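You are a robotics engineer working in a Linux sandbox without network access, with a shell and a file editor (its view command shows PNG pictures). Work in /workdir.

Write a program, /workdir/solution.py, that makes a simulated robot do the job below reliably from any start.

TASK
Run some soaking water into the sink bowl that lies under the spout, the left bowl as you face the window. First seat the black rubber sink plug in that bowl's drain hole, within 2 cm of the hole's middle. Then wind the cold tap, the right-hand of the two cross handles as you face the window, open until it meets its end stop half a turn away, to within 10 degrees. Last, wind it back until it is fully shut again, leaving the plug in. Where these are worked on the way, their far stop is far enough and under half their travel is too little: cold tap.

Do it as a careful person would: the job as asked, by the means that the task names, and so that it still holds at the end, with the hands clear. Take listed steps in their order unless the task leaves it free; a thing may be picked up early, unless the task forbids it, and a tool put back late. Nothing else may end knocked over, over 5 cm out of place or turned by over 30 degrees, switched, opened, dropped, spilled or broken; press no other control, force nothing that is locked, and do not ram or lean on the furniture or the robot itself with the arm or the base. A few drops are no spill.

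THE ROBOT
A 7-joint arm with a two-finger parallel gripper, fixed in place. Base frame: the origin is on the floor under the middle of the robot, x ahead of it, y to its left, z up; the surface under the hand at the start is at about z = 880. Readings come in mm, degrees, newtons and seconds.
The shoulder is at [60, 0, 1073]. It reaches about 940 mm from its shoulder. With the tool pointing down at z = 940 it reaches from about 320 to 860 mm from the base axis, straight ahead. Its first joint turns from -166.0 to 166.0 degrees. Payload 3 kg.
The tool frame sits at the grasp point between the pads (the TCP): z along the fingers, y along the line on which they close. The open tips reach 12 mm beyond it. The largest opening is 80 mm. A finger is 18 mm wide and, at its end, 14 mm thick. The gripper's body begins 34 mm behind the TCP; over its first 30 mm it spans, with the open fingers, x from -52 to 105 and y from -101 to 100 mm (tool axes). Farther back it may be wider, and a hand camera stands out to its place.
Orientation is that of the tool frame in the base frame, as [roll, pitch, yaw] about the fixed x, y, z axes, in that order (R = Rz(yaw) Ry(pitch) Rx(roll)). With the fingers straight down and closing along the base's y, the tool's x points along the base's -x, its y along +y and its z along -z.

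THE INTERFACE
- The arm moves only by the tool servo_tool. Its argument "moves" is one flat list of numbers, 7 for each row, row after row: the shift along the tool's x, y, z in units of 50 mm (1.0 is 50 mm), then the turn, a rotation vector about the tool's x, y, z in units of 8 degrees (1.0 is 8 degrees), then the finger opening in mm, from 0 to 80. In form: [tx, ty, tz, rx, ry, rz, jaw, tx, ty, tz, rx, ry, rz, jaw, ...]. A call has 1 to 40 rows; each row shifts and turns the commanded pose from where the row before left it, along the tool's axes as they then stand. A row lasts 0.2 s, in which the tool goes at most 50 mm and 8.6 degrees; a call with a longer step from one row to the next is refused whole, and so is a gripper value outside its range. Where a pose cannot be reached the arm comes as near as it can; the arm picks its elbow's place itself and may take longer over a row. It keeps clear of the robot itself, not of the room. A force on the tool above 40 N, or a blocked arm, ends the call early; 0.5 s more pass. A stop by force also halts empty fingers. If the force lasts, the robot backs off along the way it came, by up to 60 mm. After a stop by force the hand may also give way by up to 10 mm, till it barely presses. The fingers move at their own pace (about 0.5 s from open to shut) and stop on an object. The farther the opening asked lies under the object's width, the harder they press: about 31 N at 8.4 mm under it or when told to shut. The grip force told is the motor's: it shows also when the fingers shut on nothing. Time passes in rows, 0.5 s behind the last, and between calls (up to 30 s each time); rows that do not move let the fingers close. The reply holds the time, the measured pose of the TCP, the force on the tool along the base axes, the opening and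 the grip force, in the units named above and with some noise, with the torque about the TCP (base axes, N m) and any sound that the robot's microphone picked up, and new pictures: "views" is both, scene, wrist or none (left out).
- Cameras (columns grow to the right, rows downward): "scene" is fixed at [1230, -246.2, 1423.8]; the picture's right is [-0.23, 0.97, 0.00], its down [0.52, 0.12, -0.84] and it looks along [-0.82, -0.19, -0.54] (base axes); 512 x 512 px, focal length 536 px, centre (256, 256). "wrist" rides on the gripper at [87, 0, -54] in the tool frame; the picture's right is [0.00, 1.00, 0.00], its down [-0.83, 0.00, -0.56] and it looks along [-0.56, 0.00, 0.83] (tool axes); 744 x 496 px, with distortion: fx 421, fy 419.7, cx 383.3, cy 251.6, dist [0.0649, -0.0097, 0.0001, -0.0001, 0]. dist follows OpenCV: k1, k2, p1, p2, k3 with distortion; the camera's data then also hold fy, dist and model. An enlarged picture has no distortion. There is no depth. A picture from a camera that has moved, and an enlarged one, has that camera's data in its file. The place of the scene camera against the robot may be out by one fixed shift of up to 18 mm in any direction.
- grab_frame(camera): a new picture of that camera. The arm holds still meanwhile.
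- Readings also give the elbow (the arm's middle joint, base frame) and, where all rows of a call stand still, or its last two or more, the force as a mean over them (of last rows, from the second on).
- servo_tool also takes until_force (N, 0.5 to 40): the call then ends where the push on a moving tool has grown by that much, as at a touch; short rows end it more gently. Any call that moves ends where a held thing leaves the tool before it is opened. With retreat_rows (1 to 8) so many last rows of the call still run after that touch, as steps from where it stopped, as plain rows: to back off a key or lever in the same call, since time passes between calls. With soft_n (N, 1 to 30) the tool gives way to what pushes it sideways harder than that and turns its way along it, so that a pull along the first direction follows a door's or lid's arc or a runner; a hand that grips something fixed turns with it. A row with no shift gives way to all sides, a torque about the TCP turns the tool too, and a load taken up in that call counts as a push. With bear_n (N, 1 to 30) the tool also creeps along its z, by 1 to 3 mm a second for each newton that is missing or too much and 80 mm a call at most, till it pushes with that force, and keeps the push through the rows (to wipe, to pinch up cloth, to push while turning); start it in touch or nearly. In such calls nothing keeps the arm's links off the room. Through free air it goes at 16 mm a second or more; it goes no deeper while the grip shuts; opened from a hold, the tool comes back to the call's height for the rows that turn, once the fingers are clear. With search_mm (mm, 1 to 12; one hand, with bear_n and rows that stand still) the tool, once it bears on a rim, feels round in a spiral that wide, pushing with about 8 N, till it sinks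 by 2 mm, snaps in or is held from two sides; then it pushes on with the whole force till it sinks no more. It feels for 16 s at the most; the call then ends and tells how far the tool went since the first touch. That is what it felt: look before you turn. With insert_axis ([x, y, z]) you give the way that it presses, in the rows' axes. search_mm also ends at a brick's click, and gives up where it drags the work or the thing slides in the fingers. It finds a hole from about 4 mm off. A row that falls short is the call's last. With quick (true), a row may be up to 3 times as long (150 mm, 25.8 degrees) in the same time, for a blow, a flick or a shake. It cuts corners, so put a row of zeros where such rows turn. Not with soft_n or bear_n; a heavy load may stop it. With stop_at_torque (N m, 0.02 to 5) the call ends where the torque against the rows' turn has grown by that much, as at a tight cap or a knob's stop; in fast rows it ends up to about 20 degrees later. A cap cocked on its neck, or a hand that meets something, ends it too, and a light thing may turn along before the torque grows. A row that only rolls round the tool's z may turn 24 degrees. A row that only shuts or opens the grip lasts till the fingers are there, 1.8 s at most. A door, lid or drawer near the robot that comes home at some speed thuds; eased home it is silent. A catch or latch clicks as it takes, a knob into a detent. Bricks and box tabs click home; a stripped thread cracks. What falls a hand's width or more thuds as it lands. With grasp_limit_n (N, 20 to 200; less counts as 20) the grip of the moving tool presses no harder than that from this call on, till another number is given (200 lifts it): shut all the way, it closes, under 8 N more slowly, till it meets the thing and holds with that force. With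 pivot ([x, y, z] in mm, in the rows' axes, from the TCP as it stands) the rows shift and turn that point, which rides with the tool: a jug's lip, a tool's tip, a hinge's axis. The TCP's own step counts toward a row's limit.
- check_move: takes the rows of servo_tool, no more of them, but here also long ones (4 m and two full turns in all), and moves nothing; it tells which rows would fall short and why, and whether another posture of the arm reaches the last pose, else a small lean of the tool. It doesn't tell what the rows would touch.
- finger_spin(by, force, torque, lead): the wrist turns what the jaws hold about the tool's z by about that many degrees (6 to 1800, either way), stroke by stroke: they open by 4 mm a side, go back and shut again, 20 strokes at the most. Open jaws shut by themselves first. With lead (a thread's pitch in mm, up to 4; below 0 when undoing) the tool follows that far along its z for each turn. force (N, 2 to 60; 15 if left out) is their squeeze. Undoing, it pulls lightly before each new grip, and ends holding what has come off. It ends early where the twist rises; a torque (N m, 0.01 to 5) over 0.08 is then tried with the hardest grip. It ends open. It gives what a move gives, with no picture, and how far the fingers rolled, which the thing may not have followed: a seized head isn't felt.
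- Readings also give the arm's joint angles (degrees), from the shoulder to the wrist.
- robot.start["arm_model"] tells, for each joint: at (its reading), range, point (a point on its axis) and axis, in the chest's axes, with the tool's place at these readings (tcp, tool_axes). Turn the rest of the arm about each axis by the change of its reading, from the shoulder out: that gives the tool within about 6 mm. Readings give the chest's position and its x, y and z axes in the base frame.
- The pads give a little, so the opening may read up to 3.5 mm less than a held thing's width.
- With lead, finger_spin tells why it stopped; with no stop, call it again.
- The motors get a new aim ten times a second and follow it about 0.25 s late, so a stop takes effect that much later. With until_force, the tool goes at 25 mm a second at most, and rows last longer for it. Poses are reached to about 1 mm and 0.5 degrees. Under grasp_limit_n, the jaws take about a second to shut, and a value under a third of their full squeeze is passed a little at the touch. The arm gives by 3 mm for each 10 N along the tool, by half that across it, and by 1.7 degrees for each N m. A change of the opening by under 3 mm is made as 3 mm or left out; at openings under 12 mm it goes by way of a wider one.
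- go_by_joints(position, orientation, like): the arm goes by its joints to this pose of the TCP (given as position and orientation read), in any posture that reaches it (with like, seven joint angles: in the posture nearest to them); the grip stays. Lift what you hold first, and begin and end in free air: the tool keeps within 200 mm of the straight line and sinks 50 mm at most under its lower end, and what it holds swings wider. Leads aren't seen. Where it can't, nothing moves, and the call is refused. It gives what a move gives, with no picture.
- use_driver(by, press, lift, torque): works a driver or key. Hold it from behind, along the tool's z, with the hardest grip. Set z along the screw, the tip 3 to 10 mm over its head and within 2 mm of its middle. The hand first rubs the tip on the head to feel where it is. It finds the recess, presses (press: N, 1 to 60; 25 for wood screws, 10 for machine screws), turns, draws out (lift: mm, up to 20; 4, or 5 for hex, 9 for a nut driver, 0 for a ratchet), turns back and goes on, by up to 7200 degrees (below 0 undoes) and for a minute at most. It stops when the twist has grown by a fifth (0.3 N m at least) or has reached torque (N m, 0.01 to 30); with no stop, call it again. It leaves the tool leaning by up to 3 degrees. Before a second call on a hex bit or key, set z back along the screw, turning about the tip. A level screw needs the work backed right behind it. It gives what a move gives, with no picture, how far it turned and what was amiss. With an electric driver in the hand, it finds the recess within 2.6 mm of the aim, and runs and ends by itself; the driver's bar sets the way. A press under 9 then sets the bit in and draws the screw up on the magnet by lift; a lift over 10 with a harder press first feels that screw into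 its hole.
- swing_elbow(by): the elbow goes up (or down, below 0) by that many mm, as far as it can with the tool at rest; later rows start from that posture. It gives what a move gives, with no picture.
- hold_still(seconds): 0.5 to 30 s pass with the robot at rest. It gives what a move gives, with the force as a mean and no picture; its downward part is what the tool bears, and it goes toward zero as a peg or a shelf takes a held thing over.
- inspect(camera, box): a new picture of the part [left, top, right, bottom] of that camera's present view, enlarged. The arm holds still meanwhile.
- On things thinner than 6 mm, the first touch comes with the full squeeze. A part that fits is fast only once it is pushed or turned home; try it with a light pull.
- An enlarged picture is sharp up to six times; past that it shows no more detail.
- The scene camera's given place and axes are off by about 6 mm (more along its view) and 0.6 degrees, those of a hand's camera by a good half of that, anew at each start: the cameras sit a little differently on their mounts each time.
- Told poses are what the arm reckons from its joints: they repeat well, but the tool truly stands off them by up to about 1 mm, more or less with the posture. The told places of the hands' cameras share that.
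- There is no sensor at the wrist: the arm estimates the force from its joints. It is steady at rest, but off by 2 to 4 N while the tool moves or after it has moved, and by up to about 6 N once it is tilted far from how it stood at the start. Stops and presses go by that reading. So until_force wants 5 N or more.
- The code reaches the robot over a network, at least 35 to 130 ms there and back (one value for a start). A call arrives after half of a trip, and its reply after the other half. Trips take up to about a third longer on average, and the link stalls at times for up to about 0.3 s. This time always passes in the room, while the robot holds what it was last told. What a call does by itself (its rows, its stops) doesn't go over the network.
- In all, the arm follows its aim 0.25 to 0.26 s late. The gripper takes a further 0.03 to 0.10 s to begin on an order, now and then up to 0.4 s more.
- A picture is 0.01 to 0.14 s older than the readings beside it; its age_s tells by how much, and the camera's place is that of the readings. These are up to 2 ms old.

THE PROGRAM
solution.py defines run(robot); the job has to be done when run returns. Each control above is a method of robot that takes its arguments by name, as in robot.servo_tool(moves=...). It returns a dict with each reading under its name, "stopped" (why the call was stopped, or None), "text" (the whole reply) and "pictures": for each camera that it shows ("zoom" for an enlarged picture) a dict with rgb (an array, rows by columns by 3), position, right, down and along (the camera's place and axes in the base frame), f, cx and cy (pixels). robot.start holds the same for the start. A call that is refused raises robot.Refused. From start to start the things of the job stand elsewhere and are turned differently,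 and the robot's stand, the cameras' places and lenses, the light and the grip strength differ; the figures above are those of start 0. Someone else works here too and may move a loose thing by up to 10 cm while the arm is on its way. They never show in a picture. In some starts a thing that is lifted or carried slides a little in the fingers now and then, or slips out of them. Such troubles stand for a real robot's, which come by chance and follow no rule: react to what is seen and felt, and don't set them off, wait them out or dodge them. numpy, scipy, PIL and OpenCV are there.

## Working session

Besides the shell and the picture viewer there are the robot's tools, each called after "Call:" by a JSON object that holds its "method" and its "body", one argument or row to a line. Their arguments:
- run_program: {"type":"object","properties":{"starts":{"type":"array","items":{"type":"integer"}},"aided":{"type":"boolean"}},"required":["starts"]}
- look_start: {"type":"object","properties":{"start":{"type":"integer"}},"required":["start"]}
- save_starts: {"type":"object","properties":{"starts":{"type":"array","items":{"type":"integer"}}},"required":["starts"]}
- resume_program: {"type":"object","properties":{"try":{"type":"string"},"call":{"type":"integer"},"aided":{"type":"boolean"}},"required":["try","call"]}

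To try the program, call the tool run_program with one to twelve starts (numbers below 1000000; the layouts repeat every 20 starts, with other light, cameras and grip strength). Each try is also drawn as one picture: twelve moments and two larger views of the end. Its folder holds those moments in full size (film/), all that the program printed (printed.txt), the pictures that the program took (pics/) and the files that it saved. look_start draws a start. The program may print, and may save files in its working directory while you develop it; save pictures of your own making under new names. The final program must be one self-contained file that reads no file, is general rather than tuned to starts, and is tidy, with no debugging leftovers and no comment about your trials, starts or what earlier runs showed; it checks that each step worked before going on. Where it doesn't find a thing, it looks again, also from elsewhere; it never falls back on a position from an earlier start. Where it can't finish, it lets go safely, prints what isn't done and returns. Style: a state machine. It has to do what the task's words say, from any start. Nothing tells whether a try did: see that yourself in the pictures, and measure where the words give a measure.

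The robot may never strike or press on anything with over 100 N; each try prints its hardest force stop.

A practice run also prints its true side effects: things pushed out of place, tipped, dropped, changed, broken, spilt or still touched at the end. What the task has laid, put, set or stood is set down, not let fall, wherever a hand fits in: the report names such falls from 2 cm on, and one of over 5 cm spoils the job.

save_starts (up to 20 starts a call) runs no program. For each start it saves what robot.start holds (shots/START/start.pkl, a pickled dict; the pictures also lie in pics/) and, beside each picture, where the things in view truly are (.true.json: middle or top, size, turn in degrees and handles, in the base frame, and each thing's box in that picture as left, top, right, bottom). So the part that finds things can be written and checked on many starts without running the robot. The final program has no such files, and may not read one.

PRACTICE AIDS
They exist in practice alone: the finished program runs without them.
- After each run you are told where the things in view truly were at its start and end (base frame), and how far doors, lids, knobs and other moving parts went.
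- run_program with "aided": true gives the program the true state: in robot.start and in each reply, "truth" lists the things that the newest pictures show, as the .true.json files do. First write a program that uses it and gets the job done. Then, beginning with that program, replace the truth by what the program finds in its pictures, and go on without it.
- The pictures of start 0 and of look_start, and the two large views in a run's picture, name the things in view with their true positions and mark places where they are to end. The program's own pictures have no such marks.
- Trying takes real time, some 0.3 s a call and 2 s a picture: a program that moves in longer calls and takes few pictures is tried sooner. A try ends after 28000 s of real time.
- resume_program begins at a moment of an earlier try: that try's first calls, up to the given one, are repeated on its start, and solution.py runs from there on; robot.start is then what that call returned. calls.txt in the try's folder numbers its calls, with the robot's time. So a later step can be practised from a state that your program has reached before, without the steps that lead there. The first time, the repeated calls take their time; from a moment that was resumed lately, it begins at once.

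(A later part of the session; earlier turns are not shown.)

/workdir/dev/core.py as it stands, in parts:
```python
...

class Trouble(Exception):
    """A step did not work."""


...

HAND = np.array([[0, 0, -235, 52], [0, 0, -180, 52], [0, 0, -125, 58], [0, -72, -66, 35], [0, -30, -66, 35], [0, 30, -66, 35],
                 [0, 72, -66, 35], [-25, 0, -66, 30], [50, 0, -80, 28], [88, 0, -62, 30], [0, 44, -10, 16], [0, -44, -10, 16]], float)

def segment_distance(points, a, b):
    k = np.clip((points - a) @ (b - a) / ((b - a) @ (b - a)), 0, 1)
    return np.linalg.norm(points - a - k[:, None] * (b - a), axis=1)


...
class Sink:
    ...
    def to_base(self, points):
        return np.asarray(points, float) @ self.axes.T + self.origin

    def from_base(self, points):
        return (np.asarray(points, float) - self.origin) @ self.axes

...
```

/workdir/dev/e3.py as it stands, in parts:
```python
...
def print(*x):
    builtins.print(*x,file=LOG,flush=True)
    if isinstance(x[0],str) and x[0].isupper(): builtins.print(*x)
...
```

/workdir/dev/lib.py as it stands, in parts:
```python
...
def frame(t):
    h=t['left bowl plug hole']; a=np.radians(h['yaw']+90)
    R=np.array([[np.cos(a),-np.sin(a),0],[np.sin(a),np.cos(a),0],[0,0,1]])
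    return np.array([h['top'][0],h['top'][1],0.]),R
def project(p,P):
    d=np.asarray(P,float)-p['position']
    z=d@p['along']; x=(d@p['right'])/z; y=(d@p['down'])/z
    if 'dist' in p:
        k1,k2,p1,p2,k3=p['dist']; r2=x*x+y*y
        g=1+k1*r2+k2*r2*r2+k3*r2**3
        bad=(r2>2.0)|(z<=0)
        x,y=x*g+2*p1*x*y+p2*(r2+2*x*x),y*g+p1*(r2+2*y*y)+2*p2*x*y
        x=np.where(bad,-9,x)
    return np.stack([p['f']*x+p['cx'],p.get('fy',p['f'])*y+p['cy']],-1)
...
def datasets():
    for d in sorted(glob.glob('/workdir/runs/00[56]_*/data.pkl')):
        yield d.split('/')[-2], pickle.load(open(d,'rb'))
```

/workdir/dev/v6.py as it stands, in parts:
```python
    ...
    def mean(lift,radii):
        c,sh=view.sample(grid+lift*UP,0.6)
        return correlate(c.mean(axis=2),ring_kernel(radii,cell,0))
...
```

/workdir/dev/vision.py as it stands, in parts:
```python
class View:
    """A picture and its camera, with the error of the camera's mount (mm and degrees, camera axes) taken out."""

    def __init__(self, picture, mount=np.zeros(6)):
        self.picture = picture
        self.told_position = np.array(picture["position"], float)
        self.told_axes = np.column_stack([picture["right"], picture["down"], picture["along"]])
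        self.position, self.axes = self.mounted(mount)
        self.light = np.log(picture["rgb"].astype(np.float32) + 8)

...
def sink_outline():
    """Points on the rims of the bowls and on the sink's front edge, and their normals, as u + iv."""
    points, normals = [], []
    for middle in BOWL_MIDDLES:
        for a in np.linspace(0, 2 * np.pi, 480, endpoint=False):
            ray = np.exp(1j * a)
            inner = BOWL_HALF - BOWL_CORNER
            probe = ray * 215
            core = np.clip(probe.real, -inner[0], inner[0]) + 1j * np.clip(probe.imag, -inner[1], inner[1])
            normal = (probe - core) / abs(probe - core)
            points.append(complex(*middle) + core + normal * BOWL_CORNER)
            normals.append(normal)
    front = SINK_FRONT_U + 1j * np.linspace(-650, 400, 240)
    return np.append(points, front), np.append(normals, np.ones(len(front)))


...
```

View /workdir/dev/m.png

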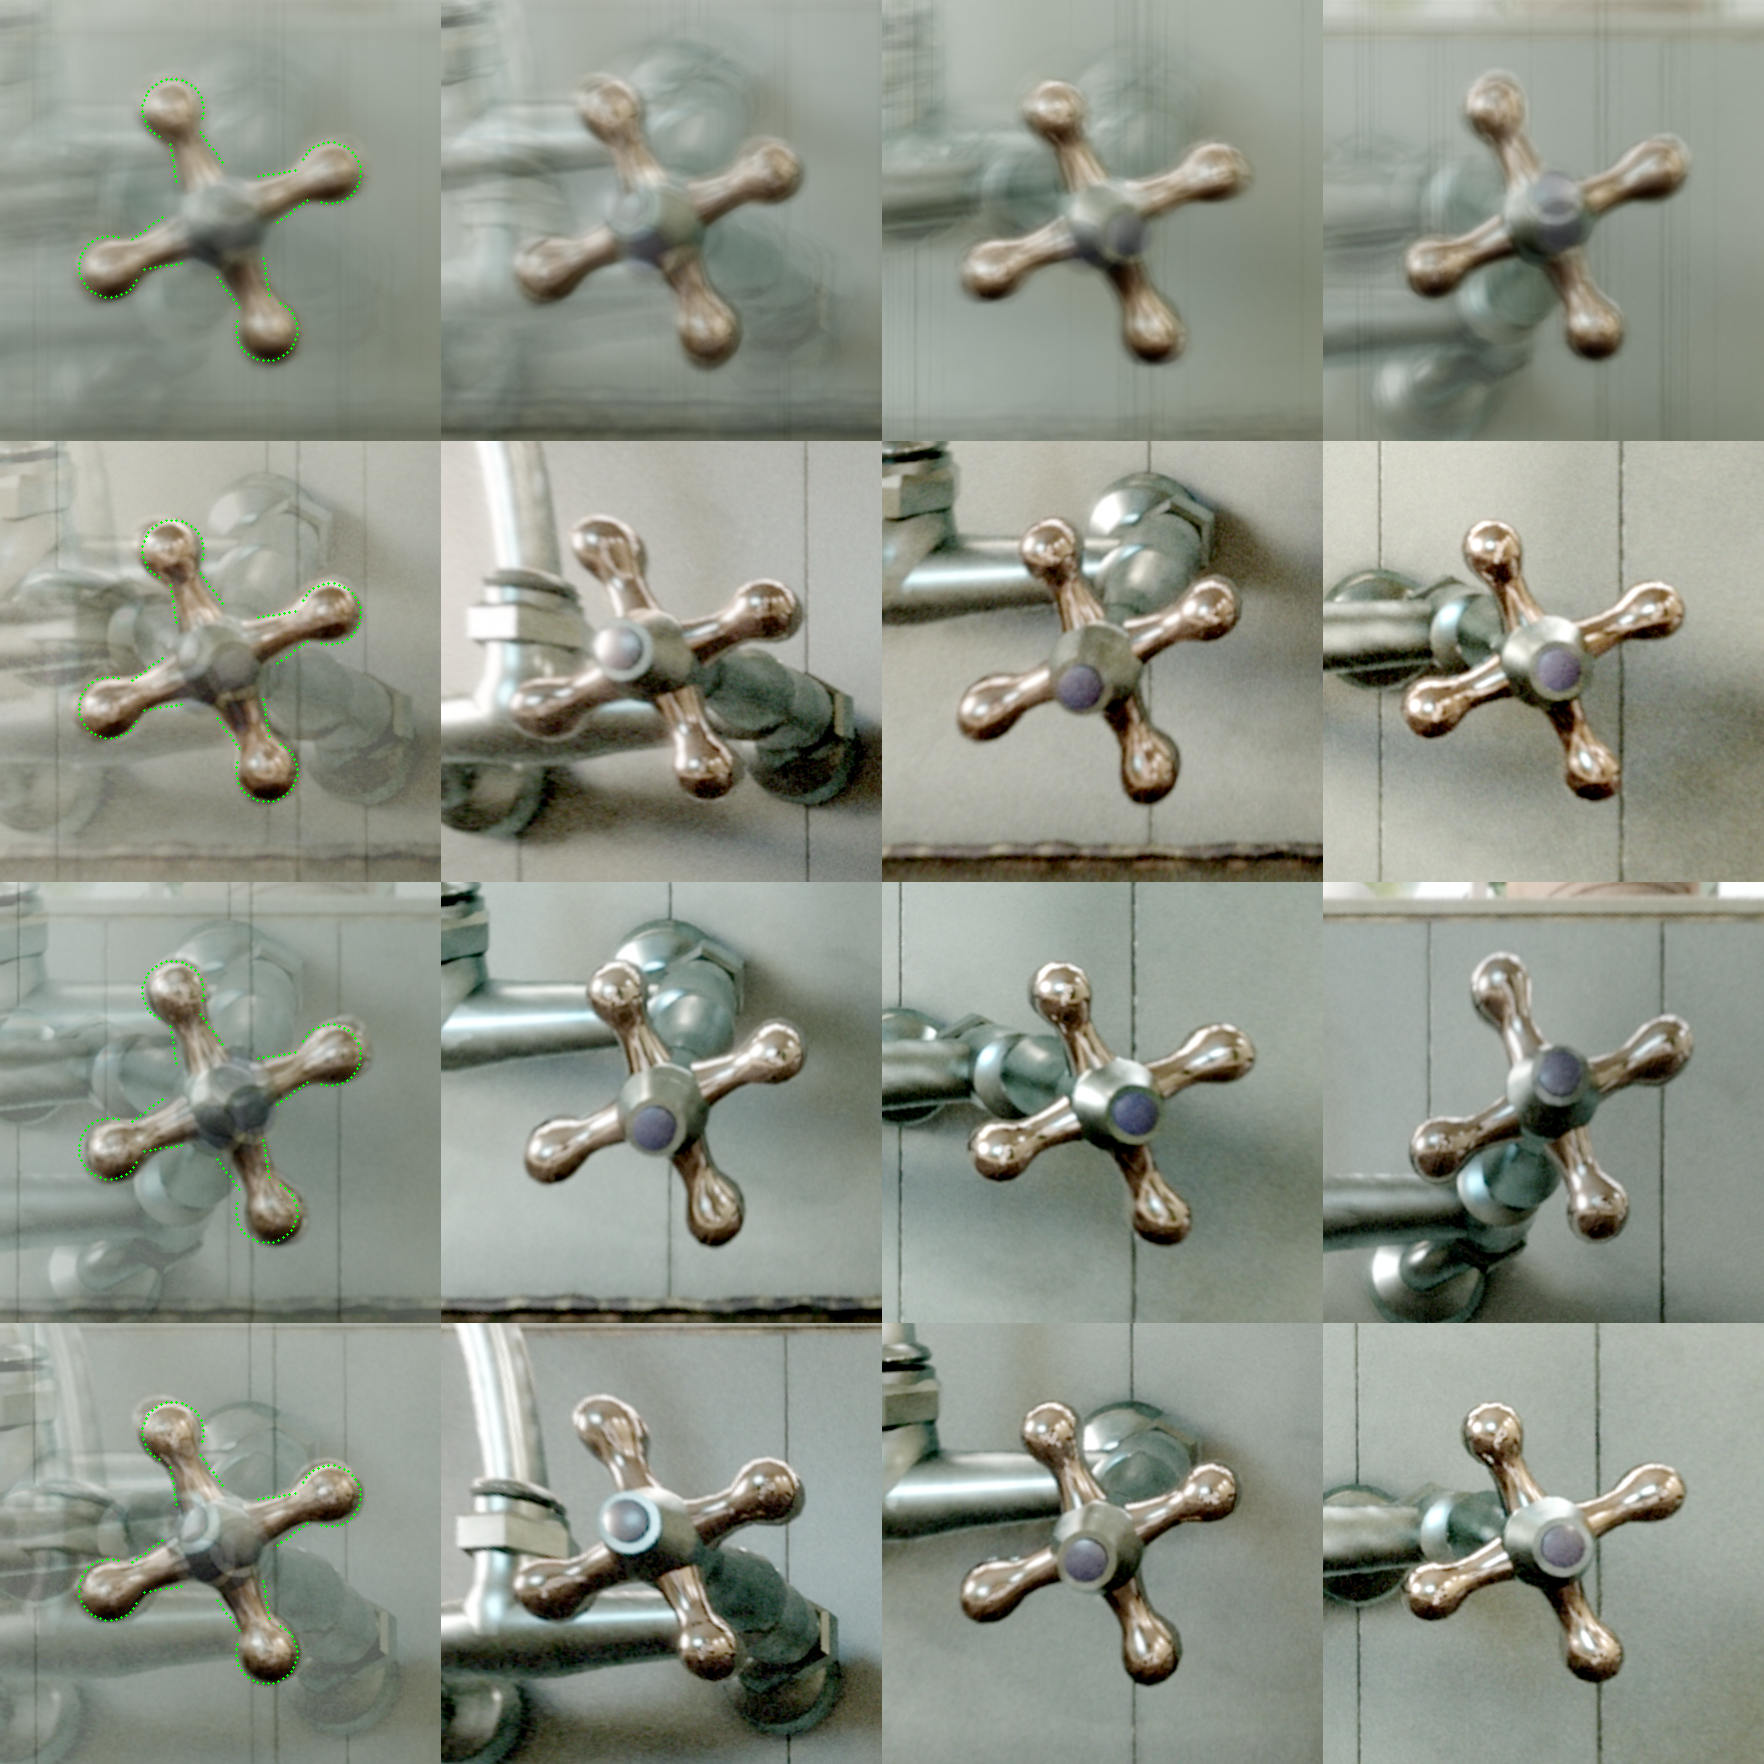

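```bash
cd /workdir/dev; mkdir -p final; cat > final/a_consts.py <<'E'
"""Seat the plug in the left sink bowl, wind the cold tap open to its stop, and wind it shut again.

Lengths are in mm and angles in degrees. The sink's frame has its origin on the floor under the left
drain, u towards the window, v to the left and z up; the hand camera finds where that frame lies.
"""
import cv2
import numpy as np
from scipy.optimize import least_squares
from scipy.spatial.transform import Rotation as Rot

UP = np.array([0.0, 0.0, 1.0])
LEVEL = np.eye(3)

# The shape of the sink unit, in its own frame.
TOP_Z = 880.0
FLOOR_Z = 745.0
HOLE_Z = 740.0
SEAT_Z = 738.0
HOLE_RADIUS = 22.8
COUNTER_U = -535.0
SINK_FRONT_U = -257.0
WALL_U = 222.0
BOWL_MIDDLES = np.array([[-13.0, 131.0], [-13.0, -379.0]])
BOWL_HALF = np.array([174.0, 229.0])
BOWL_CORNER = 95.0
COLD_TAP = np.array([90.0, -230.0, 1049.0])
HOT_TAP = np.array([90.0, -54.0, 1036.0])
SPOUT = np.array([[156, -135, 1050], [152, -130, 1170], [120, -88, 1248], [72, -26, 1272], [42, 13, 1245], [42, 13, 1215]], float)

# The plug; heights are over its foot.
FLANGE_RADIUS = 27.0
FLANGE_HEIGHT = 9.0
KNOB_HEIGHT = 24.0
GRASP_HEIGHT = 28.0

# The hand as balls (x, y, z, radius in the tool frame), and the expected errors of its camera's mount.
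HAND = np.array([[0, 0, -235, 52], [0, 0, -180, 52], [0, 0, -125, 58], [0, -72, -66, 35], [0, -30, -66, 35], [0, 30, -66, 35],
                 [0, 72, -66, 35], [-25, 0, -66, 30], [50, 0, -80, 28], [88, 0, -62, 30], [0, 44, -10, 16], [0, -44, -10, 16]], float)
MOUNT_SPREAD = np.array([3.0, 2.0, 5.0, 0.3, 0.3, 0.3])
E
python - <<'E'
s=open('core.py').read()
body=s[s.index('class Trouble'):]
import re
i=body.index('HAND = np.array'); j=body.index('def segment_distance')
body=body[:i]+body[j:]
open('final/b_geometry.py','w').write('\n\n'+body)
E
cat > final/c_vision.py <<'E'


# ---------------------------------------------------------------- vision

GREY = np.array([1, 1, 1], np.float32) / 3
REDNESS = np.array([1, -1, 0], np.float32)


class View:
    """A picture and its camera, with the error of the camera's mount (mm and degrees, camera axes) taken out."""

    def __init__(self, picture, mount=np.zeros(6)):
        self.picture = picture
        self.told_position = np.array(picture["position"], float)
        self.told_axes = np.column_stack([picture["right"], picture["down"], picture["along"]])
        self.position, self.axes = self.mounted(mount)
        self.light = cv2.GaussianBlur(np.log(picture["rgb"].astype(np.float32) + 8), (0, 0), 0.6)

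    def mounted(self, mount):
        return (self.told_position + self.told_axes @ mount[:3],
                self.told_axes @ Rot.from_rotvec(mount[3:], degrees=True).as_matrix())

    def sample(self, points, channel=GREY):
        """Log brightness at a 2-D array of points, and which of them the picture shows."""
        picture = self.picture
        local = (points - self.position) @ self.axes
        depth = np.maximum(local[..., 2], 1e-3)
        x, y = np.clip(local[..., 0] / depth, -1.6, 1.6), np.clip(local[..., 1] / depth, -1.6, 1.6)
        k1, k2, p1, p2, k3 = picture.get("dist", np.zeros(5))
        r2 = x * x + y * y
        gain = 1 + r2 * (k1 + r2 * (k2 + r2 * k3))
        column = picture["f"] * (x * gain + 2 * p1 * x * y + p2 * (r2 + 2 * x * x)) + picture["cx"]
        row = picture.get("fy", picture["f"]) * (y * gain + p1 * (r2 + 2 * y * y) + 2 * p2 * x * y) + picture["cy"]
        height, width = self.light.shape[:2]
        shown = (local[..., 2] > 1) & (column > 1) & (column < width - 2) & (row > 1) & (row < height - 2)
        values = cv2.remap(self.light @ channel, np.float32(column), np.float32(row), cv2.INTER_LINEAR, borderMode=cv2.BORDER_REPLICATE)
        return values, shown

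    def edges(self, grid, soft, channel=GREY, blur=1.0):
        """Gradients over a grid of points, as complex numbers whose length saturates at 1 beyond soft."""
        values, shown = self.sample(grid, channel)
        along_b, along_a = np.gradient(cv2.GaussianBlur(values, (0, 0), blur))
        slope = (along_a + 1j * along_b) * cv2.erode(np.uint8(shown), np.ones((5, 5), np.uint8))
        return slope / np.sqrt(np.abs(slope) ** 2 + soft ** 2)

    def cell(self, point):
        """A grid spacing that suits the picture's detail at this point."""
        return max(0.8, np.linalg.norm(point - self.position) / self.picture["f"])


def plane_grid(centre, axes, half, cell):
    steps = np.arange(-round(half / cell), round(half / cell) + 1) * cell
    a, b = np.meshgrid(steps, steps)
    return centre + a[..., None] * axes[:, 0] + b[..., None] * axes[:, 1]


def match(field, points, wanted, cell):
    """For each cell of a field: its mean agreement with the wanted values at these offsets (all complex)."""
    reach = int(np.abs(points).max() / cell) + 2
    at = points / cell + reach * (1 + 1j)
    kernel = np.zeros((2 * reach + 1, 2 * reach + 1), complex)
    for row in (np.floor(at.imag), np.floor(at.imag) + 1):
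        for column in (np.floor(at.real), np.floor(at.real) + 1):
            share = (1 - np.abs(at.imag - row)) * (1 - np.abs(at.real - column))
            np.add.at(kernel, (row.astype(int), column.astype(int)), wanted * share / len(points))
    return sum(cv2.filter2D(np.float32(part(field)), -1, np.float32(part(kernel)), borderType=cv2.BORDER_CONSTANT)
               for part in (np.real, np.imag))


def peak(score, grid, allowed):
    at = np.unravel_index(np.where(allowed, score, -1).argmax(), score.shape)
    return (float(score[at]) if allowed[at] else -1.0), grid[at]


def rings(radii):
    """Points on circles, and their outward normals."""
    rays = np.exp(1j * np.linspace(0, 2 * np.pi, 180, endpoint=False))
    return np.outer(radii, rays).ravel(), np.tile(rays, len(radii))


def sink_outline():
    """Points on the rims of the bowls and on the sink's front edge, and their normals, as u + iv."""
    probes = 215 * np.exp(1j * np.linspace(0, 2 * np.pi, 480, endpoint=False))
    inner = BOWL_HALF - BOWL_CORNER
    core = np.clip(probes.real, -inner[0], inner[0]) + 1j * np.clip(probes.imag, -inner[1], inner[1])
    normals = (probes - core) / np.abs(probes - core)
    rims = [complex(*middle) + core + normals * BOWL_CORNER for middle in BOWL_MIDDLES]
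    front = SINK_FRONT_U + 1j * np.linspace(-650, 400, 240)
    return np.concatenate([*rims, front]), np.concatenate([normals, normals, np.ones(len(front))])


def cross_outline():
    """Points on the outline of a cross handle's four arms, and their outward normals."""
    around = np.exp(1j * np.radians(np.arange(-130, 131, 5)))
    along = np.arange(13, 23, 0.6)
    side = along + 1j * (4 + (22 - along) / 4)
    points = np.concatenate([30 + 7.6 * around, side, side.conj()])
    normals = np.concatenate([around, np.full(len(side), 1j), np.full(len(side), -1j)])
    quarters = 1j ** np.arange(4)
    return np.outer(quarters, points).ravel(), np.outer(quarters, normals).ravel()


def match_sink(view, centre, half, cell, yaws):
    grid = plane_grid(np.array([centre[0], centre[1], TOP_Z]), LEVEL, half + 750, cell)
    field = view.edges(grid, 0.015 * cell) ** 2
    points, normals = sink_outline()
    near = np.abs(grid[..., :2] - centre[:2]).max(axis=-1) <= half
    fits = []
    for yaw in yaws:
        spin = np.exp(1j * np.radians(yaw))
        in_front = grid[..., 0] * spin.real + grid[..., 1] * spin.imag > -COUNTER_U
        score, place = peak(match(field, points * spin, (normals * spin) ** 2, cell), grid, near & in_front)
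        fits.append((score, Sink(*place[:2], yaw)))
    return max(fits, key=lambda fit: fit[0])


def spot_sink(view):
    """The best place of the sink's outline in a picture: (score up to 1, Sink)."""
    _, rough = match_sink(view, np.zeros(3), 1000, 10.0, np.arange(-180, 180, 2.0))
    return match_sink(view, rough.origin, 24, 3.0, rough.yaw + np.arange(-2, 2.1, 0.4))


def spot_plug(view, centre, half, allowed=None):
    """The best upright plug near centre, a plain round flange with a bright knob: (score up to 1, flange's middle)."""
    cell = view.cell(centre)
    grid = plane_grid(centre, LEVEL, half + FLANGE_RADIUS + 5, cell)
    rim, normals = rings([FLANGE_RADIUS])
    face, knob = rings(np.arange(14, 24))[0], rings(np.arange(2, 8))[0]
    roundness = match(view.edges(grid, 0.04) ** 2, rim, normals ** 2, cell)
    pattern = match(np.abs(view.edges(grid, 0.12)) ** 2, face, 1, cell)
    shine = match(view.sample(grid + (KNOB_HEIGHT - FLANGE_HEIGHT) * UP)[0], knob, 1, cell) - match(view.sample(grid)[0], face, 1, cell)
    near = np.linalg.norm(grid - centre, axis=-1) <= half
    return peak(roundness * np.clip(shine / 0.4, 0, 1) - pattern, grid, near & (allowed(grid) if allowed else True))


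def spot_hole(view, centre, half):
    """The best drain near centre, a dark hole inside steel rings: (score up to 1, hole's middle)."""
    cell = view.cell(centre)
    grid = plane_grid(centre, LEVEL, half + 45, cell)
    collar, normals = rings(HOLE_RADIUS + np.array([4, 6, 8, 13, 16]))
    score = match(view.edges(grid + (FLOOR_Z - HOLE_Z) * UP, 0.04) ** 2, collar, normals ** 2, cell)
    score += match(view.edges(grid, 0.04), *rings(HOLE_RADIUS + np.array([-1.5, -0.5, 0.5])), cell)
    return peak(score / 2, grid, np.linalg.norm(grid - centre, axis=-1) <= half)


def spot_cross(view, centre, axes, half):
    """The best cross handle in the plane of axes near centre: (score up to 1, middle, angle of an arm)."""
    points, normals = cross_outline()
    angles = np.arange(0, 90, 3.0)
    for cell, reach in ((1.0, half), (0.4, 3)):
        grid = plane_grid(centre, axes, reach + 42, cell)
        red, grey = view.edges(grid, 0.01 * cell, REDNESS, 1 / cell), view.edges(grid, 0.04 * cell, GREY, 0.6 / cell) ** 2
        near = np.linalg.norm(grid - centre, axis=-1) <= reach
        fits = []
        for angle in angles:
            spin = np.exp(1j * np.radians(angle))
            score = match(red, points * spin, -normals * spin, cell) + match(grey, points * spin, (normals * spin) ** 2, cell)
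            fits.append((*peak(score / 2, grid, near), angle))
        score, centre, angle = max(fits, key=lambda fit: fit[0])
        angles = angle + np.arange(-3, 3.1, 0.5)
    return score, centre, angle


def trace_disc(view, centre, axes, radius):
    """Fits a circle to the rim of a dark disc near centre: (middle, radius, share of the rim that fits)."""
    angles = np.linspace(0, 2 * np.pi, 120, endpoint=False)
    model = np.column_stack([np.cos(angles), np.sin(angles), np.ones(len(angles))])
    for band in (3.0, 1.8):
        radii = radius + np.arange(-band - 2, band + 2, 0.1)
        values, shown = view.sample(centre + radii[None, :, None] * (model[:, :2] @ axes[:, :2].T)[:, None, :])
        grey = cv2.GaussianBlur(np.exp(values), (0, 0), 3, sigmaY=0.6)
        rise = np.gradient(grey / grey.mean(axis=1, keepdims=True), 0.1, axis=1)[:, 20:-20]
        found, seen = radii[20:-20][rise.argmax(axis=1)], shown.all(axis=1) & (rise.max(axis=1) > 0.02)
        fit = np.array([0.0, 0.0, radius])
        for scale in (3, 2, 1, 1, 0.6, 0.6, 0.4, 0.4):
            weight = seen / (1 + ((found - model @ fit) / scale) ** 2)
            fit = fit + np.linalg.lstsq(model * weight[:, None], (found - model @ fit) * weight, rcond=None)[0]
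        share = float(np.mean(seen & (np.abs(found - model @ fit) < 0.75 * view.cell(centre))))
        centre, radius = centre + axes[:, :2] @ fit[:2], fit[2]
    return centre, radius, share


class Sighting:
    """Where the hand camera saw a landmark, in its own axes; scale is the true size over the apparent one."""

    def __init__(self, view, point, scale=1.0, range_error=0.01):
        self.view = view
        self.local = (point - view.position) @ view.axes * scale
        reach = np.linalg.norm(self.local)
        along = np.outer(self.local, self.local) / reach ** 2
        self.weight = (np.eye(3) - along) / (0.2 + 0.001 * reach) + along / (range_error * reach)

    def misfit(self, mount, place):
        position, axes = self.view.mounted(mount)
        return self.weight @ ((place - position) @ axes - self.local)


def adjust(landmarks):
    """Fits the camera's mount to landmarks, each (height, its spread, sightings).

    Gives the mount, the last landmark's place and its worst misfit in standard deviations.
    """
    def misfits(x):
        return [[sighting.misfit(x[:6], place) for sighting in sightings]
                for (_, _, sightings), place in zip(landmarks, x[6:].reshape(-1, 3))]

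    def residuals(x):
        heights = [(z - height) / spread for (height, spread, _), z in zip(landmarks, x[8::3])]
        return np.concatenate([x[:6] / MOUNT_SPREAD, heights, *map(np.ravel, misfits(x))])

    firsts = [sightings[0] for _, _, sightings in landmarks]
    x = least_squares(residuals, np.concatenate([np.zeros(6), *[s.view.position + s.view.axes @ s.local for s in firsts]])).x
    return x[:6], x[-3:], np.linalg.norm(misfits(x)[-1], axis=1).max()
E
cat > v8.py <<'E'
from lib import load, datasets, rect, frame
exec(''.join(open('final/'+f).read() for f in ('a_consts.py','b_geometry.py','c_vision.py')))
import time,pickle,sys
np.set_printoptions(precision=1,suppress=True,linewidth=240)
E=[]
for n,d in datasets():
    o,R=frame(d['t']); s=Sink(*o[:2],d['t']['left bowl plug hole']['yaw']+90); out=[]
    t0=time.time(); sc,sk=spot_sink(View(d['survey'])); out.append('sink %.2f %s %.1f'%(sc,s.from_base(sk.origin)[:2],(sk.yaw-s.yaw+180)%360-180))
    last=max(int(k[4]) for k in d if k.startswith('plug'))
    S=[]; mount=np.zeros(6); Z=889
    for j in range(3):
        k=f'plug{last}_{j}'
        v=View(d[k],mount); tp=np.array(d[k]['truth']['sink plug']['centre']); tp[2]=Z
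        sc,c=spot_plug(v,tp+[5,5,0],110)
        c,r,sh=trace_disc(v,c,LEVEL,27)
        S.append(Sighting(v,c,27/r))
        mount,P,w=adjust([(Z,.7,S)])
    out.append('plug %s %.1f'%((P-tp)[:2],w)); LM=[(Z,.7,S)]; S=[]
    for k in ('drain0','drain1'):
        v=View(d[k],mount); sc,c=spot_hole(v,sk.to_base([0,0,HOLE_Z]),60); c,r,sh=trace_disc(v,c,LEVEL,HOLE_RADIUS)
        out.append('%.2f %.2f %s'%(sc,sh,s.from_base(c)[:2]))
        if k=='drain0': sk=Sink(*c[:2],sk.yaw)
    S=[]; ax=np.column_stack([-sk.v,-UP,sk.u]); an=[]; tt=np.array(d['tap0']['truth']['cold tap']['handles'][0]); guess=sk.to_base(COLD_TAP); out.append('prior %s'%((guess-tt)@R))
    for k in ('tap2','tap1','tap0'):
        v=View(d[k],mount); sc,c,a=spot_cross(v,guess,ax,30); S.append(Sighting(v,c,range_error=0.05)); an.append((sc,a))
    mount2,P,w=adjust(LM+[(1049,10,S)])
    out.append('cross %s %.1f %s'%((P-tt)@R,w,' '.join('%.2f/%.1f'%x for x in an))); E.append([*((P-tt)@R),*(mount2-mount)])
    print(n[9:].ljust(3),' | '.join(out),round(time.time()-t0,1))
print(np.mean(E,0),np.std(E,0))
E
python v8.py
```

```text
0   sink 0.72 [0.  4.2] -0.2 | plug [0.4 0.5] 0.2 | 0.57 0.73 [ 1. -0.] | 0.65 0.70 [0.2 0.3] | prior [-0.3  0.2  0. ] | cross [-2.   1.1  0.7] 1.2 0.81/66.0 0.77/66.0 0.65/65.0 4.4
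1   sink 0.79 [-3.  1.] -0.4 | plug [-0.5  0.4] 0.2 | 0.65 0.69 [-0.2 -1.1] | 0.65 0.70 [-0.3 -0.9] | prior [-1.8 -1.7  0. ] | cross [-1.5 -1.   0.5] 0.9 0.82/67.0 0.82/66.5 0.79/66.5 4.2
2   sink 0.66 [-10.   4.] 0.0 | plug [-0.4  0.7] 0.4 | 0.64 0.72 [-1.2 -1.3] | 0.66 0.65 [-1.3 -1.2] | prior [-1.2 -1.3  0. ] | cross [-1.9 -1.9 -0.7] 0.5 0.78/66.0 0.85/65.5 0.82/66.0 4.2
4   sink 0.76 [-0. -2.] -0.8 | plug [0.4 1.1] 0.6 | 0.67 0.71 [-0.7  0.5] | 0.64 0.64 [-1.2  0.3] | prior [-4.  -0.7  0. ] | cross [-2.7  0.1  0.5] 0.5 0.84/66.5 0.86/66.0 0.83/66.5 4.4
5   sink 0.74 [-3.  2.] 0.0 | plug [0.  1.6] 0.3 | 0.58 0.72 [-0.8  1.2] | 0.65 0.71 [-0.4  1.7] | prior [-0.8  1.2  0. ] | cross [-1.9  1.2  0.3] 1.9 0.78/66.5 0.82/66.0 0.75/66.5 4.3
6   sink 0.76 [ 1. -2.] 0.0 | plug [ 0.1 -0.9] 0.2 | 0.64 0.70 [-0.2 -2. ] | 0.62 0.64 [ 0.1 -1.4] | prior [-0.2 -2.   0. ] | cross [-0.8 -0.9  0.2] 0.5 0.80/65.5 0.85/65.5 0.81/67.0 4.5
7   sink 0.75 [-2.8  2.8] 0.2 | plug [0.5 0.6] 0.4 | 0.65 0.77 [1.3 0.9] | 0.67 0.72 [0.7 0.1] | prior [2.3 1.  0. ] | cross [0.  1.9 0.8] 1.3 0.75/66.0 0.81/65.5 0.75/66.5 4.4
8   sink 0.68 [-6. -2.] 0.0 | plug [-0.1 -1.2] 0.5 | 0.66 0.78 [-0.7 -0.9] | 0.57 0.58 [ 0.  -1.3] | prior [-0.7 -0.9  0. ] | cross [-1.1 -1.3  0.1] 0.9 0.76/66.0 0.79/66.0 0.82/65.5 4.4
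29  sink 0.74 [-9.  5.] 0.0 | plug [ 0.3 -0. ] 0.5 | 0.67 0.82 [0.1 0.5] | 0.66 0.70 [ 0.6 -0.4] | prior [0.1 0.5 0. ] | cross [-0.7 -0.2 -0.2] 0.7 0.83/65.5 0.82/65.5 0.73/65.0 4.4
30  sink 0.77 [-3.5 14.8] 0.6 | plug [1.5 1.4] 0.5 | 0.66 0.63 [0.4 1.8] | 0.64 0.66 [-0.4  1.7] | prior [3.  2.6 0. ] | cross [-0.9  1.3  0.5] 0.9 0.83/65.5 0.82/65.0 0.70/65.5 4.2
31  sink 0.68 [-6. -5.] 0.0 | plug [-0.8 -0.6] 0.7 | 0.68 0.73 [-1.9 -1.6] | 0.64 0.65 [-1.4 -1.3] | prior [-1.9 -1.6  0. ] | cross [-2.5 -0.8 -0.6] 1.3 0.79/66.5 0.84/65.5 0.80/67.0 4.4
32  sink 0.74 [-4.2  4.2] -0.2 | plug [-0.6 -1.4] 0.4 | 0.66 0.71 [-1.  -1.2] | 0.68 0.65 [-1.3 -0.9] | prior [-2.3 -1.   0. ] | cross [-2.7  0.4 -0.1] 0.5 0.78/66.0 0.84/65.5 0.82/66.0 4.3
35  sink 0.73 [-3.  1.] -0.4 | plug [-1.1 -0. ] 0.3 | 0.64 0.68 [-0.2 -0.6] | 0.68 0.64 [-0.5 -1. ] | prior [-1.8 -1.2  0. ] | cross [-1.8 -0.9 -0.1] 1.1 0.80/65.5 0.85/66.0 0.82/66.0 4.3
36  sink 0.73 [0. 2.] -0.4 | plug [ 1.2 -0.1] 0.4 | 0.64 0.72 [ 0.8 -1.1] | 0.62 0.65 [ 0.4 -0.3] | prior [-0.8 -1.8  0. ] | cross [-0.5 -0.1 -0.4] 0.5 0.79/67.0 0.84/66.5 0.82/66.5 4.2
37  sink 0.69 [-2.8  4.2] 0.6 | plug [ 0.7 -0.3] 0.4 | 0.60 0.61 [0.5 1.1] | 0.64 0.64 [-0.5  0.1] | prior [3.1 1.8 0. ] | cross [-0.5 -0.2  0.1] 1.0 0.83/66.0 0.82/65.5 0.69/66.0 4.5
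38  sink 0.62 [-6.  8.] 0.4 | plug [ 0.3 -0.6] 0.3 | 0.57 0.64 [ 0.1 -0.2] | 0.66 0.65 [-0.2 -0.1] | prior [1.7 0.4 0. ] | cross [-0.5 -0.   0.1] 1.6 0.82/66.5 0.81/66.0 0.70/65.5 4.5
39  sink 0.75 [-3.  8.] 0.4 | plug [0.4 1.2] 0.3 | 0.65 0.59 [-0.7  2.2] | 0.65 0.65 [-0.4  1.8] | prior [0.9 2.8 0. ] | cross [-0.7  1.6 -0.9] 0.5 0.82/66.0 0.80/65.5 0.82/65.5 4.3
43  sink 0.70 [-4.9  6.4] 0.2 | plug [ 1.8 -0.2] 0.2 | 0.62 0.68 [0.6 1.7] | 0.67 0.64 [0.8 0.9] | prior [1.6 1.9 0. ] | cross [0.1 0.3 0.3] 1.0 0.83/65.5 0.84/65.5 0.71/65.5 4.4
53  sink 0.72 [-0.  5.] -0.4 | plug [ 1.1 -1.3] 0.7 | 0.57 0.63 [ 1.7 -0.2] | 0.66 0.67 [ 1.8 -0.1] | prior [ 0.1 -0.8  0. ] | cross [-1.5  0.3 -0.2] 0.6 0.83/66.0 0.82/66.0 0.72/66.5 4.4
54  sink 0.76 [-5.7  1.4] -0.2 | plug [-0.6  0.5] 2.5 | 0.49 0.62 [-0.1 -0.5] | 0.39 0.62 [-0.6 -2.4] | prior [-0.7 -1.   0. ] | cross [ 0.6 -1.8  0.1] 1.1 0.84/66.0 0.83/65.5 0.69/66.0 4.5
[-1.2 -0.   0.1  0.   0.  -0.   0.   0.   0. ] [0.9 1.1 0.5 0.1 0.  0.  0.  0.  0. ]
```

```bash
cd /workdir/runs; ls; for d in 005_* 006_*; do echo -n "$d "; grep -E '^(touch|press|open) ' $d/log.txt | head -3 | sed -E 's/q \[[^]]*\]//; s/T \[[^]]*\]//' | awk '{printf "%s | ", substr($0,1,75)}'; echo; done; grep -E '^(touch|press|turn|back|at|grip)' 006_start30/log.txt | cut -c1-420; grep -h -E '^(at|grip) ' 00[56]_*/log.txt | sed -E 's/q \[[^]]*\]//' | cut -c1-130 | grep -v ' 90[0-9]\.' | head -24
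```

```text
002_start18
003_start18
004_start13
004_start14
004_start3
004_start5
005_start0
005_start1
005_start2
005_start4
005_start5
005_start6
005_start7
005_start8
006_start29
006_start30
006_start31
006_start32
006_start35
006_start36
006_start37
006_start38
006_start39
006_start43
006_start53
006_start54
005_start0 touch 34.4 uvz [  0.6  -0.  766.4]  F [-3.2, 0.9, 0.6]  w 13.0 22.4 stopped | press 37.3 uvz [  0.9   0.1 766.3]  F [-4.4, 1.3, 2.5]  w 13.0 22.1 stopped | open 38.5 uvz [  0.7  -0.  765.7]  F [-2.2, 2.4, -1.9]  w 45.1 0.0   | 
005_start1 touch 32.6 uvz [ -0.4  -0.2 766.6]  F [0.2, 1.5, 0.8]  w 12.5 27.3 stopped  | press 35.4 uvz [ -0.3  -0.1 766.5]  F [-0.4, 0.4, 1.2]  w 12.5 27.2 stopped | open 36.6 uvz [ -0.3  -0.1 766.4]  F [-0.1, 0.2, 0.3]  w 45.5 0.1   | 
005_start2 touch 51.8 uvz [ -0.4   0.7 767. ]  F [0.5, -0.1, 0.6]  w 12.2 25.4 stopped | press 54.8 uvz [ -0.    0.8 767. ]  F [0.5, 0.9, 3.3]  w 12.2 25.7 stopped  | open 56.4 uvz [ -0.1   0.8 766.9]  F [1.5, -1.2, -0.5]  w 45.1 0.0   | 
005_start4 touch 34.8 uvz [ -0.3   0.  766.2]  F [0.6, -0.9, 1.0]  w 12.1 32.9 stopped | press 37.7 uvz [ -0.1   0.1 766. ]  F [0.8, -1.1, 0.7]  w 12.1 33.1 stopped | open 38.9 uvz [ -0.1   0.1 766. ]  F [0.8, -1.1, 0.5]  w 45.1 0.1   | 
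005_start5 touch 70.0 uvz [  0.5   0.3 766.5]  F [2.0, -1.0, -0.7]  w 13.6 19.8 stoppe | press 73.5 uvz [  1.1   0.5 765.1]  F [2.1, -0.4, 1.6]  w 13.6 19.3 stopped | open 74.7 uvz [  0.3   0.7 764.8]  F [2.3, -0.5, -0.4]  w 44.8 0.0   | 
005_start6 touch 50.0 uvz [ -0.2  -0.4 765.5]  F [0.4, -0.9, -0.2]  w 13.3 21.1 stoppe | press 53.1 uvz [  0.   -0.3 765.3]  F [1.0, -1.3, -2.1]  w 13.3 20.7 stoppe | open 54.2 uvz [ -1.    0.4 765.6]  F [0.7, -1.0, -2.5]  w 45.1 0.1   | 
005_start7 touch 32.9 uvz [ -0.5   0.6 766.7]  F [-1.4, 2.0, 2.0]  w 13.1 18.8 stopped | press 36.2 uvz [ -0.1   0.6 766.6]  F [-2.7, 3.4, 3.2]  w 13.4 18.9 stopped | open 37.3 uvz [ -1.    0.3 765.2]  F [0.2, 1.3, -0.4]  w 45.1 0.1   | 
005_start8 touch 39.8 uvz [  0.   -0.1 768.5]  F [0.6, 2.5, -0.7]  w 12.8 18.8 stopped | press 42.7 uvz [  0.   -0.3 768.5]  F [1.0, 1.3, 2.0]  w 12.8 19.1 stopped  | open 43.9 uvz [ -0.1  -0.2 767.7]  F [1.5, 2.3, 0.3]  w 44.8 0.1   | 
006_start29 touch 35.6 uvz [  0.   -0.2 766.7]  F [-1.4, 0.6, 2.1]  w 12.7 23.0 stopped | press 38.5 uvz [  0.4  -0.1 766.4]  F [-2.1, 1.4, 2.4]  w 12.7 23.0 stopped | open 39.7 uvz [  0.5  -0.1 766.4]  F [-0.9, 2.0, 0.2]  w 45.0 0.0   | 
006_start30 touch 34.5 uvz [  0.6  -0.4 767.9]  F [-1.2, -0.5, 1.4]  w 12.7 20.1 stoppe | press 37.8 uvz [  3.3  -0.6 764.6]  F [-1.3, -2.2, 15.5]  w 12.9 21.3   | open 39.5 uvz [  3.   -0.6 764.5]  F [-0.6, -0.1, 0.4]  w 44.9 0.0   | 
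006_start31 touch 34.5 uvz [  0.3   0.2 766. ]  F [-0.6, -0.2, -1.0]  w 13.3 22.3 stopp | press 37.4 uvz [  0.7   0.2 765.6]  F [-1.1, -0.7, 0.4]  w 13.3 21.7 stoppe | open 38.6 uvz [ -0.2   0.4 765.6]  F [-0.1, -0.7, -1.4]  w 45.2 0.1   | 
006_start32 touch 37.3 uvz [ -0.3  -0.3 765.7]  F [0.1, 0.4, 1.1]  w 13.3 20.5 stopped  | press 40.6 uvz [  0.3  -0.3 765.5]  F [-0.7, -0.5, 4.1]  w 13.7 20.9 stoppe | open 41.8 uvz [ -0.6  -0.  764.4]  F [0.8, 0.2, 1.0]  w 44.5 0.1   | 
006_start35 touch 53.4 uvz [ -0.2  -0.1 767.6]  F [0.7, 1.0, 1.0]  w 12.9 18.4 stopped  | press 56.5 uvz [  0.1  -0.4 767. ]  F [0.1, -0.1, 2.1]  w 12.9 18.6 stopped | open 57.8 uvz [  0.1  -0.4 767. ]  F [1.3, 0.2, 0.4]  w 45.0 0.0   | 
006_start36 touch 53.3 uvz [ -0.3  -0.5 765.8]  F [-0.1, -0.7, 0.3]  w 13.0 18.6 stoppe | press 56.0 uvz [ -0.1  -0.5 765.7]  F [0.8, -0.3, 1.4]  w 13.2 19.0 stopped | open 57.2 uvz [ -0.1  -0.5 765.7]  F [0.7, -0.1, 0.6]  w 45.1 0.0   | 
006_start37 touch 33.2 uvz [ -0.4   0.2 766.1]  F [-2.1, -1.1, -1.0]  w 13.0 26.1 stopp | press 36.1 uvz [ -0.2   0.4 766. ]  F [-4.7, 0.0, 2.9]  w 13.0 25.9 stopped | open 37.3 uvz [ -0.4   0.3 765.5]  F [-1.1, -1.5, -0.7]  w 45.0 0.1   | 
006_start38 touch 51.3 uvz [  0.2  -0.3 765.8]  F [-1.0, 0.8, -0.3]  w 12.2 31.8 stoppe | press 54.2 uvz [  0.4  -0.1 765.7]  F [-1.9, 0.1, -1.6]  w 12.2 32.1 stoppe | open 55.4 uvz [  0.4  -0.1 765.7]  F [-1.7, -0.2, -2.0]  w 45.4 0.1   | 
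006_start39 touch 33.9 uvz [  0.    0.2 765.5]  F [-1.1, 0.6, -0.8]  w 12.6 32.9 stoppe | press 37.0 uvz [  0.1   0.3 765.4]  F [-1.0, 0.2, 2.1]  w 12.6 32.5 stopped | open 38.1 uvz [  0.    0.3 765.3]  F [-0.3, 0.2, 0.3]  w 44.5 0.1   | 
006_start43 touch 35.1 uvz [ -0.1   0.1 767.6]  F [0.7, -0.6, 0.3]  w 12.0 30.2 stopped | press 38.7 uvz [  1.    0.4 765.6]  F [-0.4, 0.9, 1.2]  w 12.3 29.8 stopped | open 39.9 uvz [ -0.2   0.1 765.3]  F [1.2, 0.2, -0.4]  w 45.3 0.1   | 
006_start53 touch 36.9 uvz [ -0.1  -0.4 768.4]  F [-0.5, -0.2, 0.9]  w 12.5 20.9 stoppe | press 40.3 uvz [  1.8  -0.5 768.9]  F [-0.8, -0.8, 2.5]  w 12.8 21.1 stoppe | open 41.5 uvz [ -0.6  -0.6 767.8]  F [0.5, -1.6, -1.0]  w 44.5 0.0   | 
006_start54 touch 53.0 uvz [  0.1   1.1 776.6]  F [1.6, 1.9, 0.9]  w 13.3 21.7 stopped  | press 56.4 uvz [  1.8   3.3 768.5]  F [9.0, 6.1, 7.6]  w 13.3 21.9   | open 57.6 uvz [  1.8   3.7 768.3]  F [5.8, 6.9, 7.5]  w 45.2 0.1   | 
grip 23.2 uvz [-291.3  103.5  908.8] q [-14.  10.   0. 133.   0.  37.   2.] F [-0.1, -0.7, 0.7] T [-0.04, -0.08, 0.05] w 15.1 17.5  
touch 34.5 uvz [  0.6  -0.4 767.9] q [-32.  61.   0.  68.   0.  51.  95.] F [-1.2, -0.5, 1.4] T [-0.06, -0.13, 0.05] w 12.7 20.1 stopped in row 8: the force on the tool changed by as much as was asked; the commanded pose now lies on the row's line, as far along as the tool got 
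press 37.8 uvz [  3.3  -0.6 764.6] q [-32.  62.  -0.  67.   0.  50.  95.] F [-1.3, -2.2, 15.5] T [0.1, -0.05, 0.09] w 12.9 21.3  
at 71.2 uvz [  89.9 -229.9 1049.1] q [-90.  50.  51.  86. 158.  31.  95.] F [-3.9, -1.1, -1.1] T [-0.23, -0.01, 0.26] w 61.9 0.1  
grip 73.0 uvz [  90.  -229.6 1049.1] q [-89.  50.  50.  86. 158.  30.  94.] F [-3.3, -0.4, -1.8] T [-0.59, 0.13, 0.27] w 35.4 21.6  
turn 54.1 75.8 uvz [  89.5 -229.5 1048.9] q [-76.  41.  33.  87. 160.  34.  53.] F [-1.8, 0.7, -1.0] T [0.02, 0.11, -0.12] w 35.1 23.2  
turn 109.2 78.7 uvz [  89.7 -229.5 1048.8] q [-64.  38.  16.  88. 161.  37.   8.] F [-2.0, 1.8, -1.4] T [-0.09, -0.18, 0.57] w 35.1 23.1  
turn 164.4 81.4 uvz [  89.4 -229.4 1048.7] q [-53.  36.   3.  89. 162.  38. -40.] F [-2.7, 3.7, -2.0] T [0.13, 0.08, 0.49] w 35.4 24.1  
turn 180.2 83.0 uvz [  89.2 -229.4 1048.6] q [-49.  36.  -1.  89. 164.  39. -55.] F [-0.7, 0.8, -2.1] T [-0.05, -0.29, 0.08] w 35.4 19.9 stopped in row 5: the torque grew by the amount asked; the commanded pose is now the measured one 
back 125.5 85.8 uvz [  89.8 -229.4 1048.7] q [-60.  37.  12.  88. 163.  37.  -7.] F [-0.4, -1.0, -2.8] T [-0.4, -0.16, -0.1] w 35.2 23.1  
back 70.5 88.6 uvz [  89.7 -229.4 1048.8] q [-72.  40.  28.  88. 160.  35.  40.] F [-3.0, 0.4, -1.8] T [-0.53, -0.34, 0.16] w 35.0 22.1  
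back 15.2 91.3 uvz [  89.9 -229.5 1049. ] q [-84.  46.  44.  86. 159.  32.  84.] F [-1.6, -2.3, -2.4] T [-0.59, -0.48, 0.06] w 35.4 22.9  
back 0.2 92.8 uvz [  89.7 -229.5 1049. ] q [-88.  49.  49.  86. 160.  30.  94.] F [-4.5, -0.8, -2.0] T [-0.24, 0.05, 0.29] w 35.4 23.0 stopped in row 5: the torque grew by the amount asked; the commanded pose is now the measured one 
at 69.3 uvz [  89.4 -229.9 1048.5]  F [-4.0, 0.8, -2.8] T [-0.04, -0.25, 0.0] w 62.1 0.1  
grip 71.1 uvz [  89.5 -230.4 1048.9]  F [-3.8, 0.1, -1.2] T [-0.48, 0.24, -0.02] w 35.4 22.4  
at 68.7 uvz [  90.  -230.1 1048.8]  F [-1.8, 2.7, -0.8] T [-0.1, 0.15, 0.25] w 62.5 0.1  
grip 69.9 uvz [  90.3 -230.4 1049.3]  F [-0.3, 2.3, -0.1] T [-0.06, 0.56, 0.15] w 35.2 26.6  
at 89.7 uvz [  90.6 -229.9 1049.5]  F [-0.5, -0.2, 0.8] T [0.09, 0.37, -0.36] w 62.3 0.1  
grip 91.4 uvz [  89.9 -231.2 1048.3]  F [-2.7, 0.3, 0.0] T [-0.03, 0.79, -0.26] w 35.3 23.5  
at 71.2 uvz [  89.6 -229.5 1048.7]  F [3.2, 0.8, 0.1] T [0.14, 0.38, -0.33] w 62.0 0.1  
grip 72.9 uvz [  89.5 -230.3 1049.1]  F [3.5, 0.8, 0.9] T [0.02, 0.87, -0.36] w 35.2 22.2  
at 107.1 uvz [  90.  -229.9 1049.5]  F [1.7, -2.4, 0.7] T [0.06, 0.06, 0.25] w 61.6 0.1  
grip 109.6 uvz [  89.8 -229.3 1048.5]  F [3.7, -0.7, -0.4] T [-0.49, 0.34, 0.49] w 35.2 22.5  
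at 88.0 uvz [  90.6 -230.3 1048.6]  F [-1.0, -2.5, -3.2] T [0.06, 0.05, -0.07] w 62.3 0.1  
grip 90.0 uvz [  90.6 -230.1 1048.9]  F [0.3, -1.6, -3.0] T [-0.39, -0.08, -0.12] w 35.3 21.5  
at 70.5 uvz [  89.4 -229.7 1049.2]  F [-2.0, 1.6, -0.3] T [-0.17, 0.14, -0.13] w 62.1 0.1  
grip 72.2 uvz [  89.3 -229.7 1049.6]  F [-1.6, 2.9, -2.0] T [-0.69, 0.25, -0.18] w 35.5 20.7  
at 78.4 uvz [  89.3 -230.4 1048.3]  F [3.8, -1.6, -0.1] T [0.25, 0.29, 0.34] w 62.0 0.1  
grip 80.2 uvz [  89.3 -230.4 1049.1]  F [1.7, 1.9, 3.0] T [-0.32, 0.32, 0.02] w 35.2 21.1  
at 70.1 uvz [  89.9 -230.5 1049.5]  F [-2.7, 2.1, 0.7] T [0.0, 0.21, -0.26] w 61.7 0.0  
grip 71.9 uvz [  89.8 -230.4 1049.5]  F [-2.9, 2.7, 0.5] T [-0.45, 0.12, -0.25] w 35.6 23.5  
at 71.2 uvz [  89.9 -229.9 1049.1]  F [-3.9, -1.1, -1.1] T [-0.23, -0.01, 0.26] w 61.9 0.1  
grip 73.0 uvz [  90.  -229.6 1049.1]  F [-3.3, -0.4, -1.8] T [-0.59, 0.13, 0.27] w 35.4 21.6  
at 70.9 uvz [  90.2 -230.2 1049.3]  F [-0.7, -1.2, -1.6] T [-0.16, 0.0, 0.45] w 62.0 0.0  
grip 73.4 uvz [  90.1 -230.1 1048.1]  F [-1.5, -1.6, -2.2] T [-0.64, -0.05, 0.5] w 35.1 22.6  
at 73.1 uvz [  90.  -230.6 1049.3]  F [-0.7, -3.0, -1.5] T [0.09, -0.17, 0.04] w 62.4 0.1  
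grip 75.2 uvz [  89.9 -230.5 1049.1]  F [-1.0, -3.0, -1.2] T [-0.22, -0.44, -0.01] w 35.1 21.3  
```

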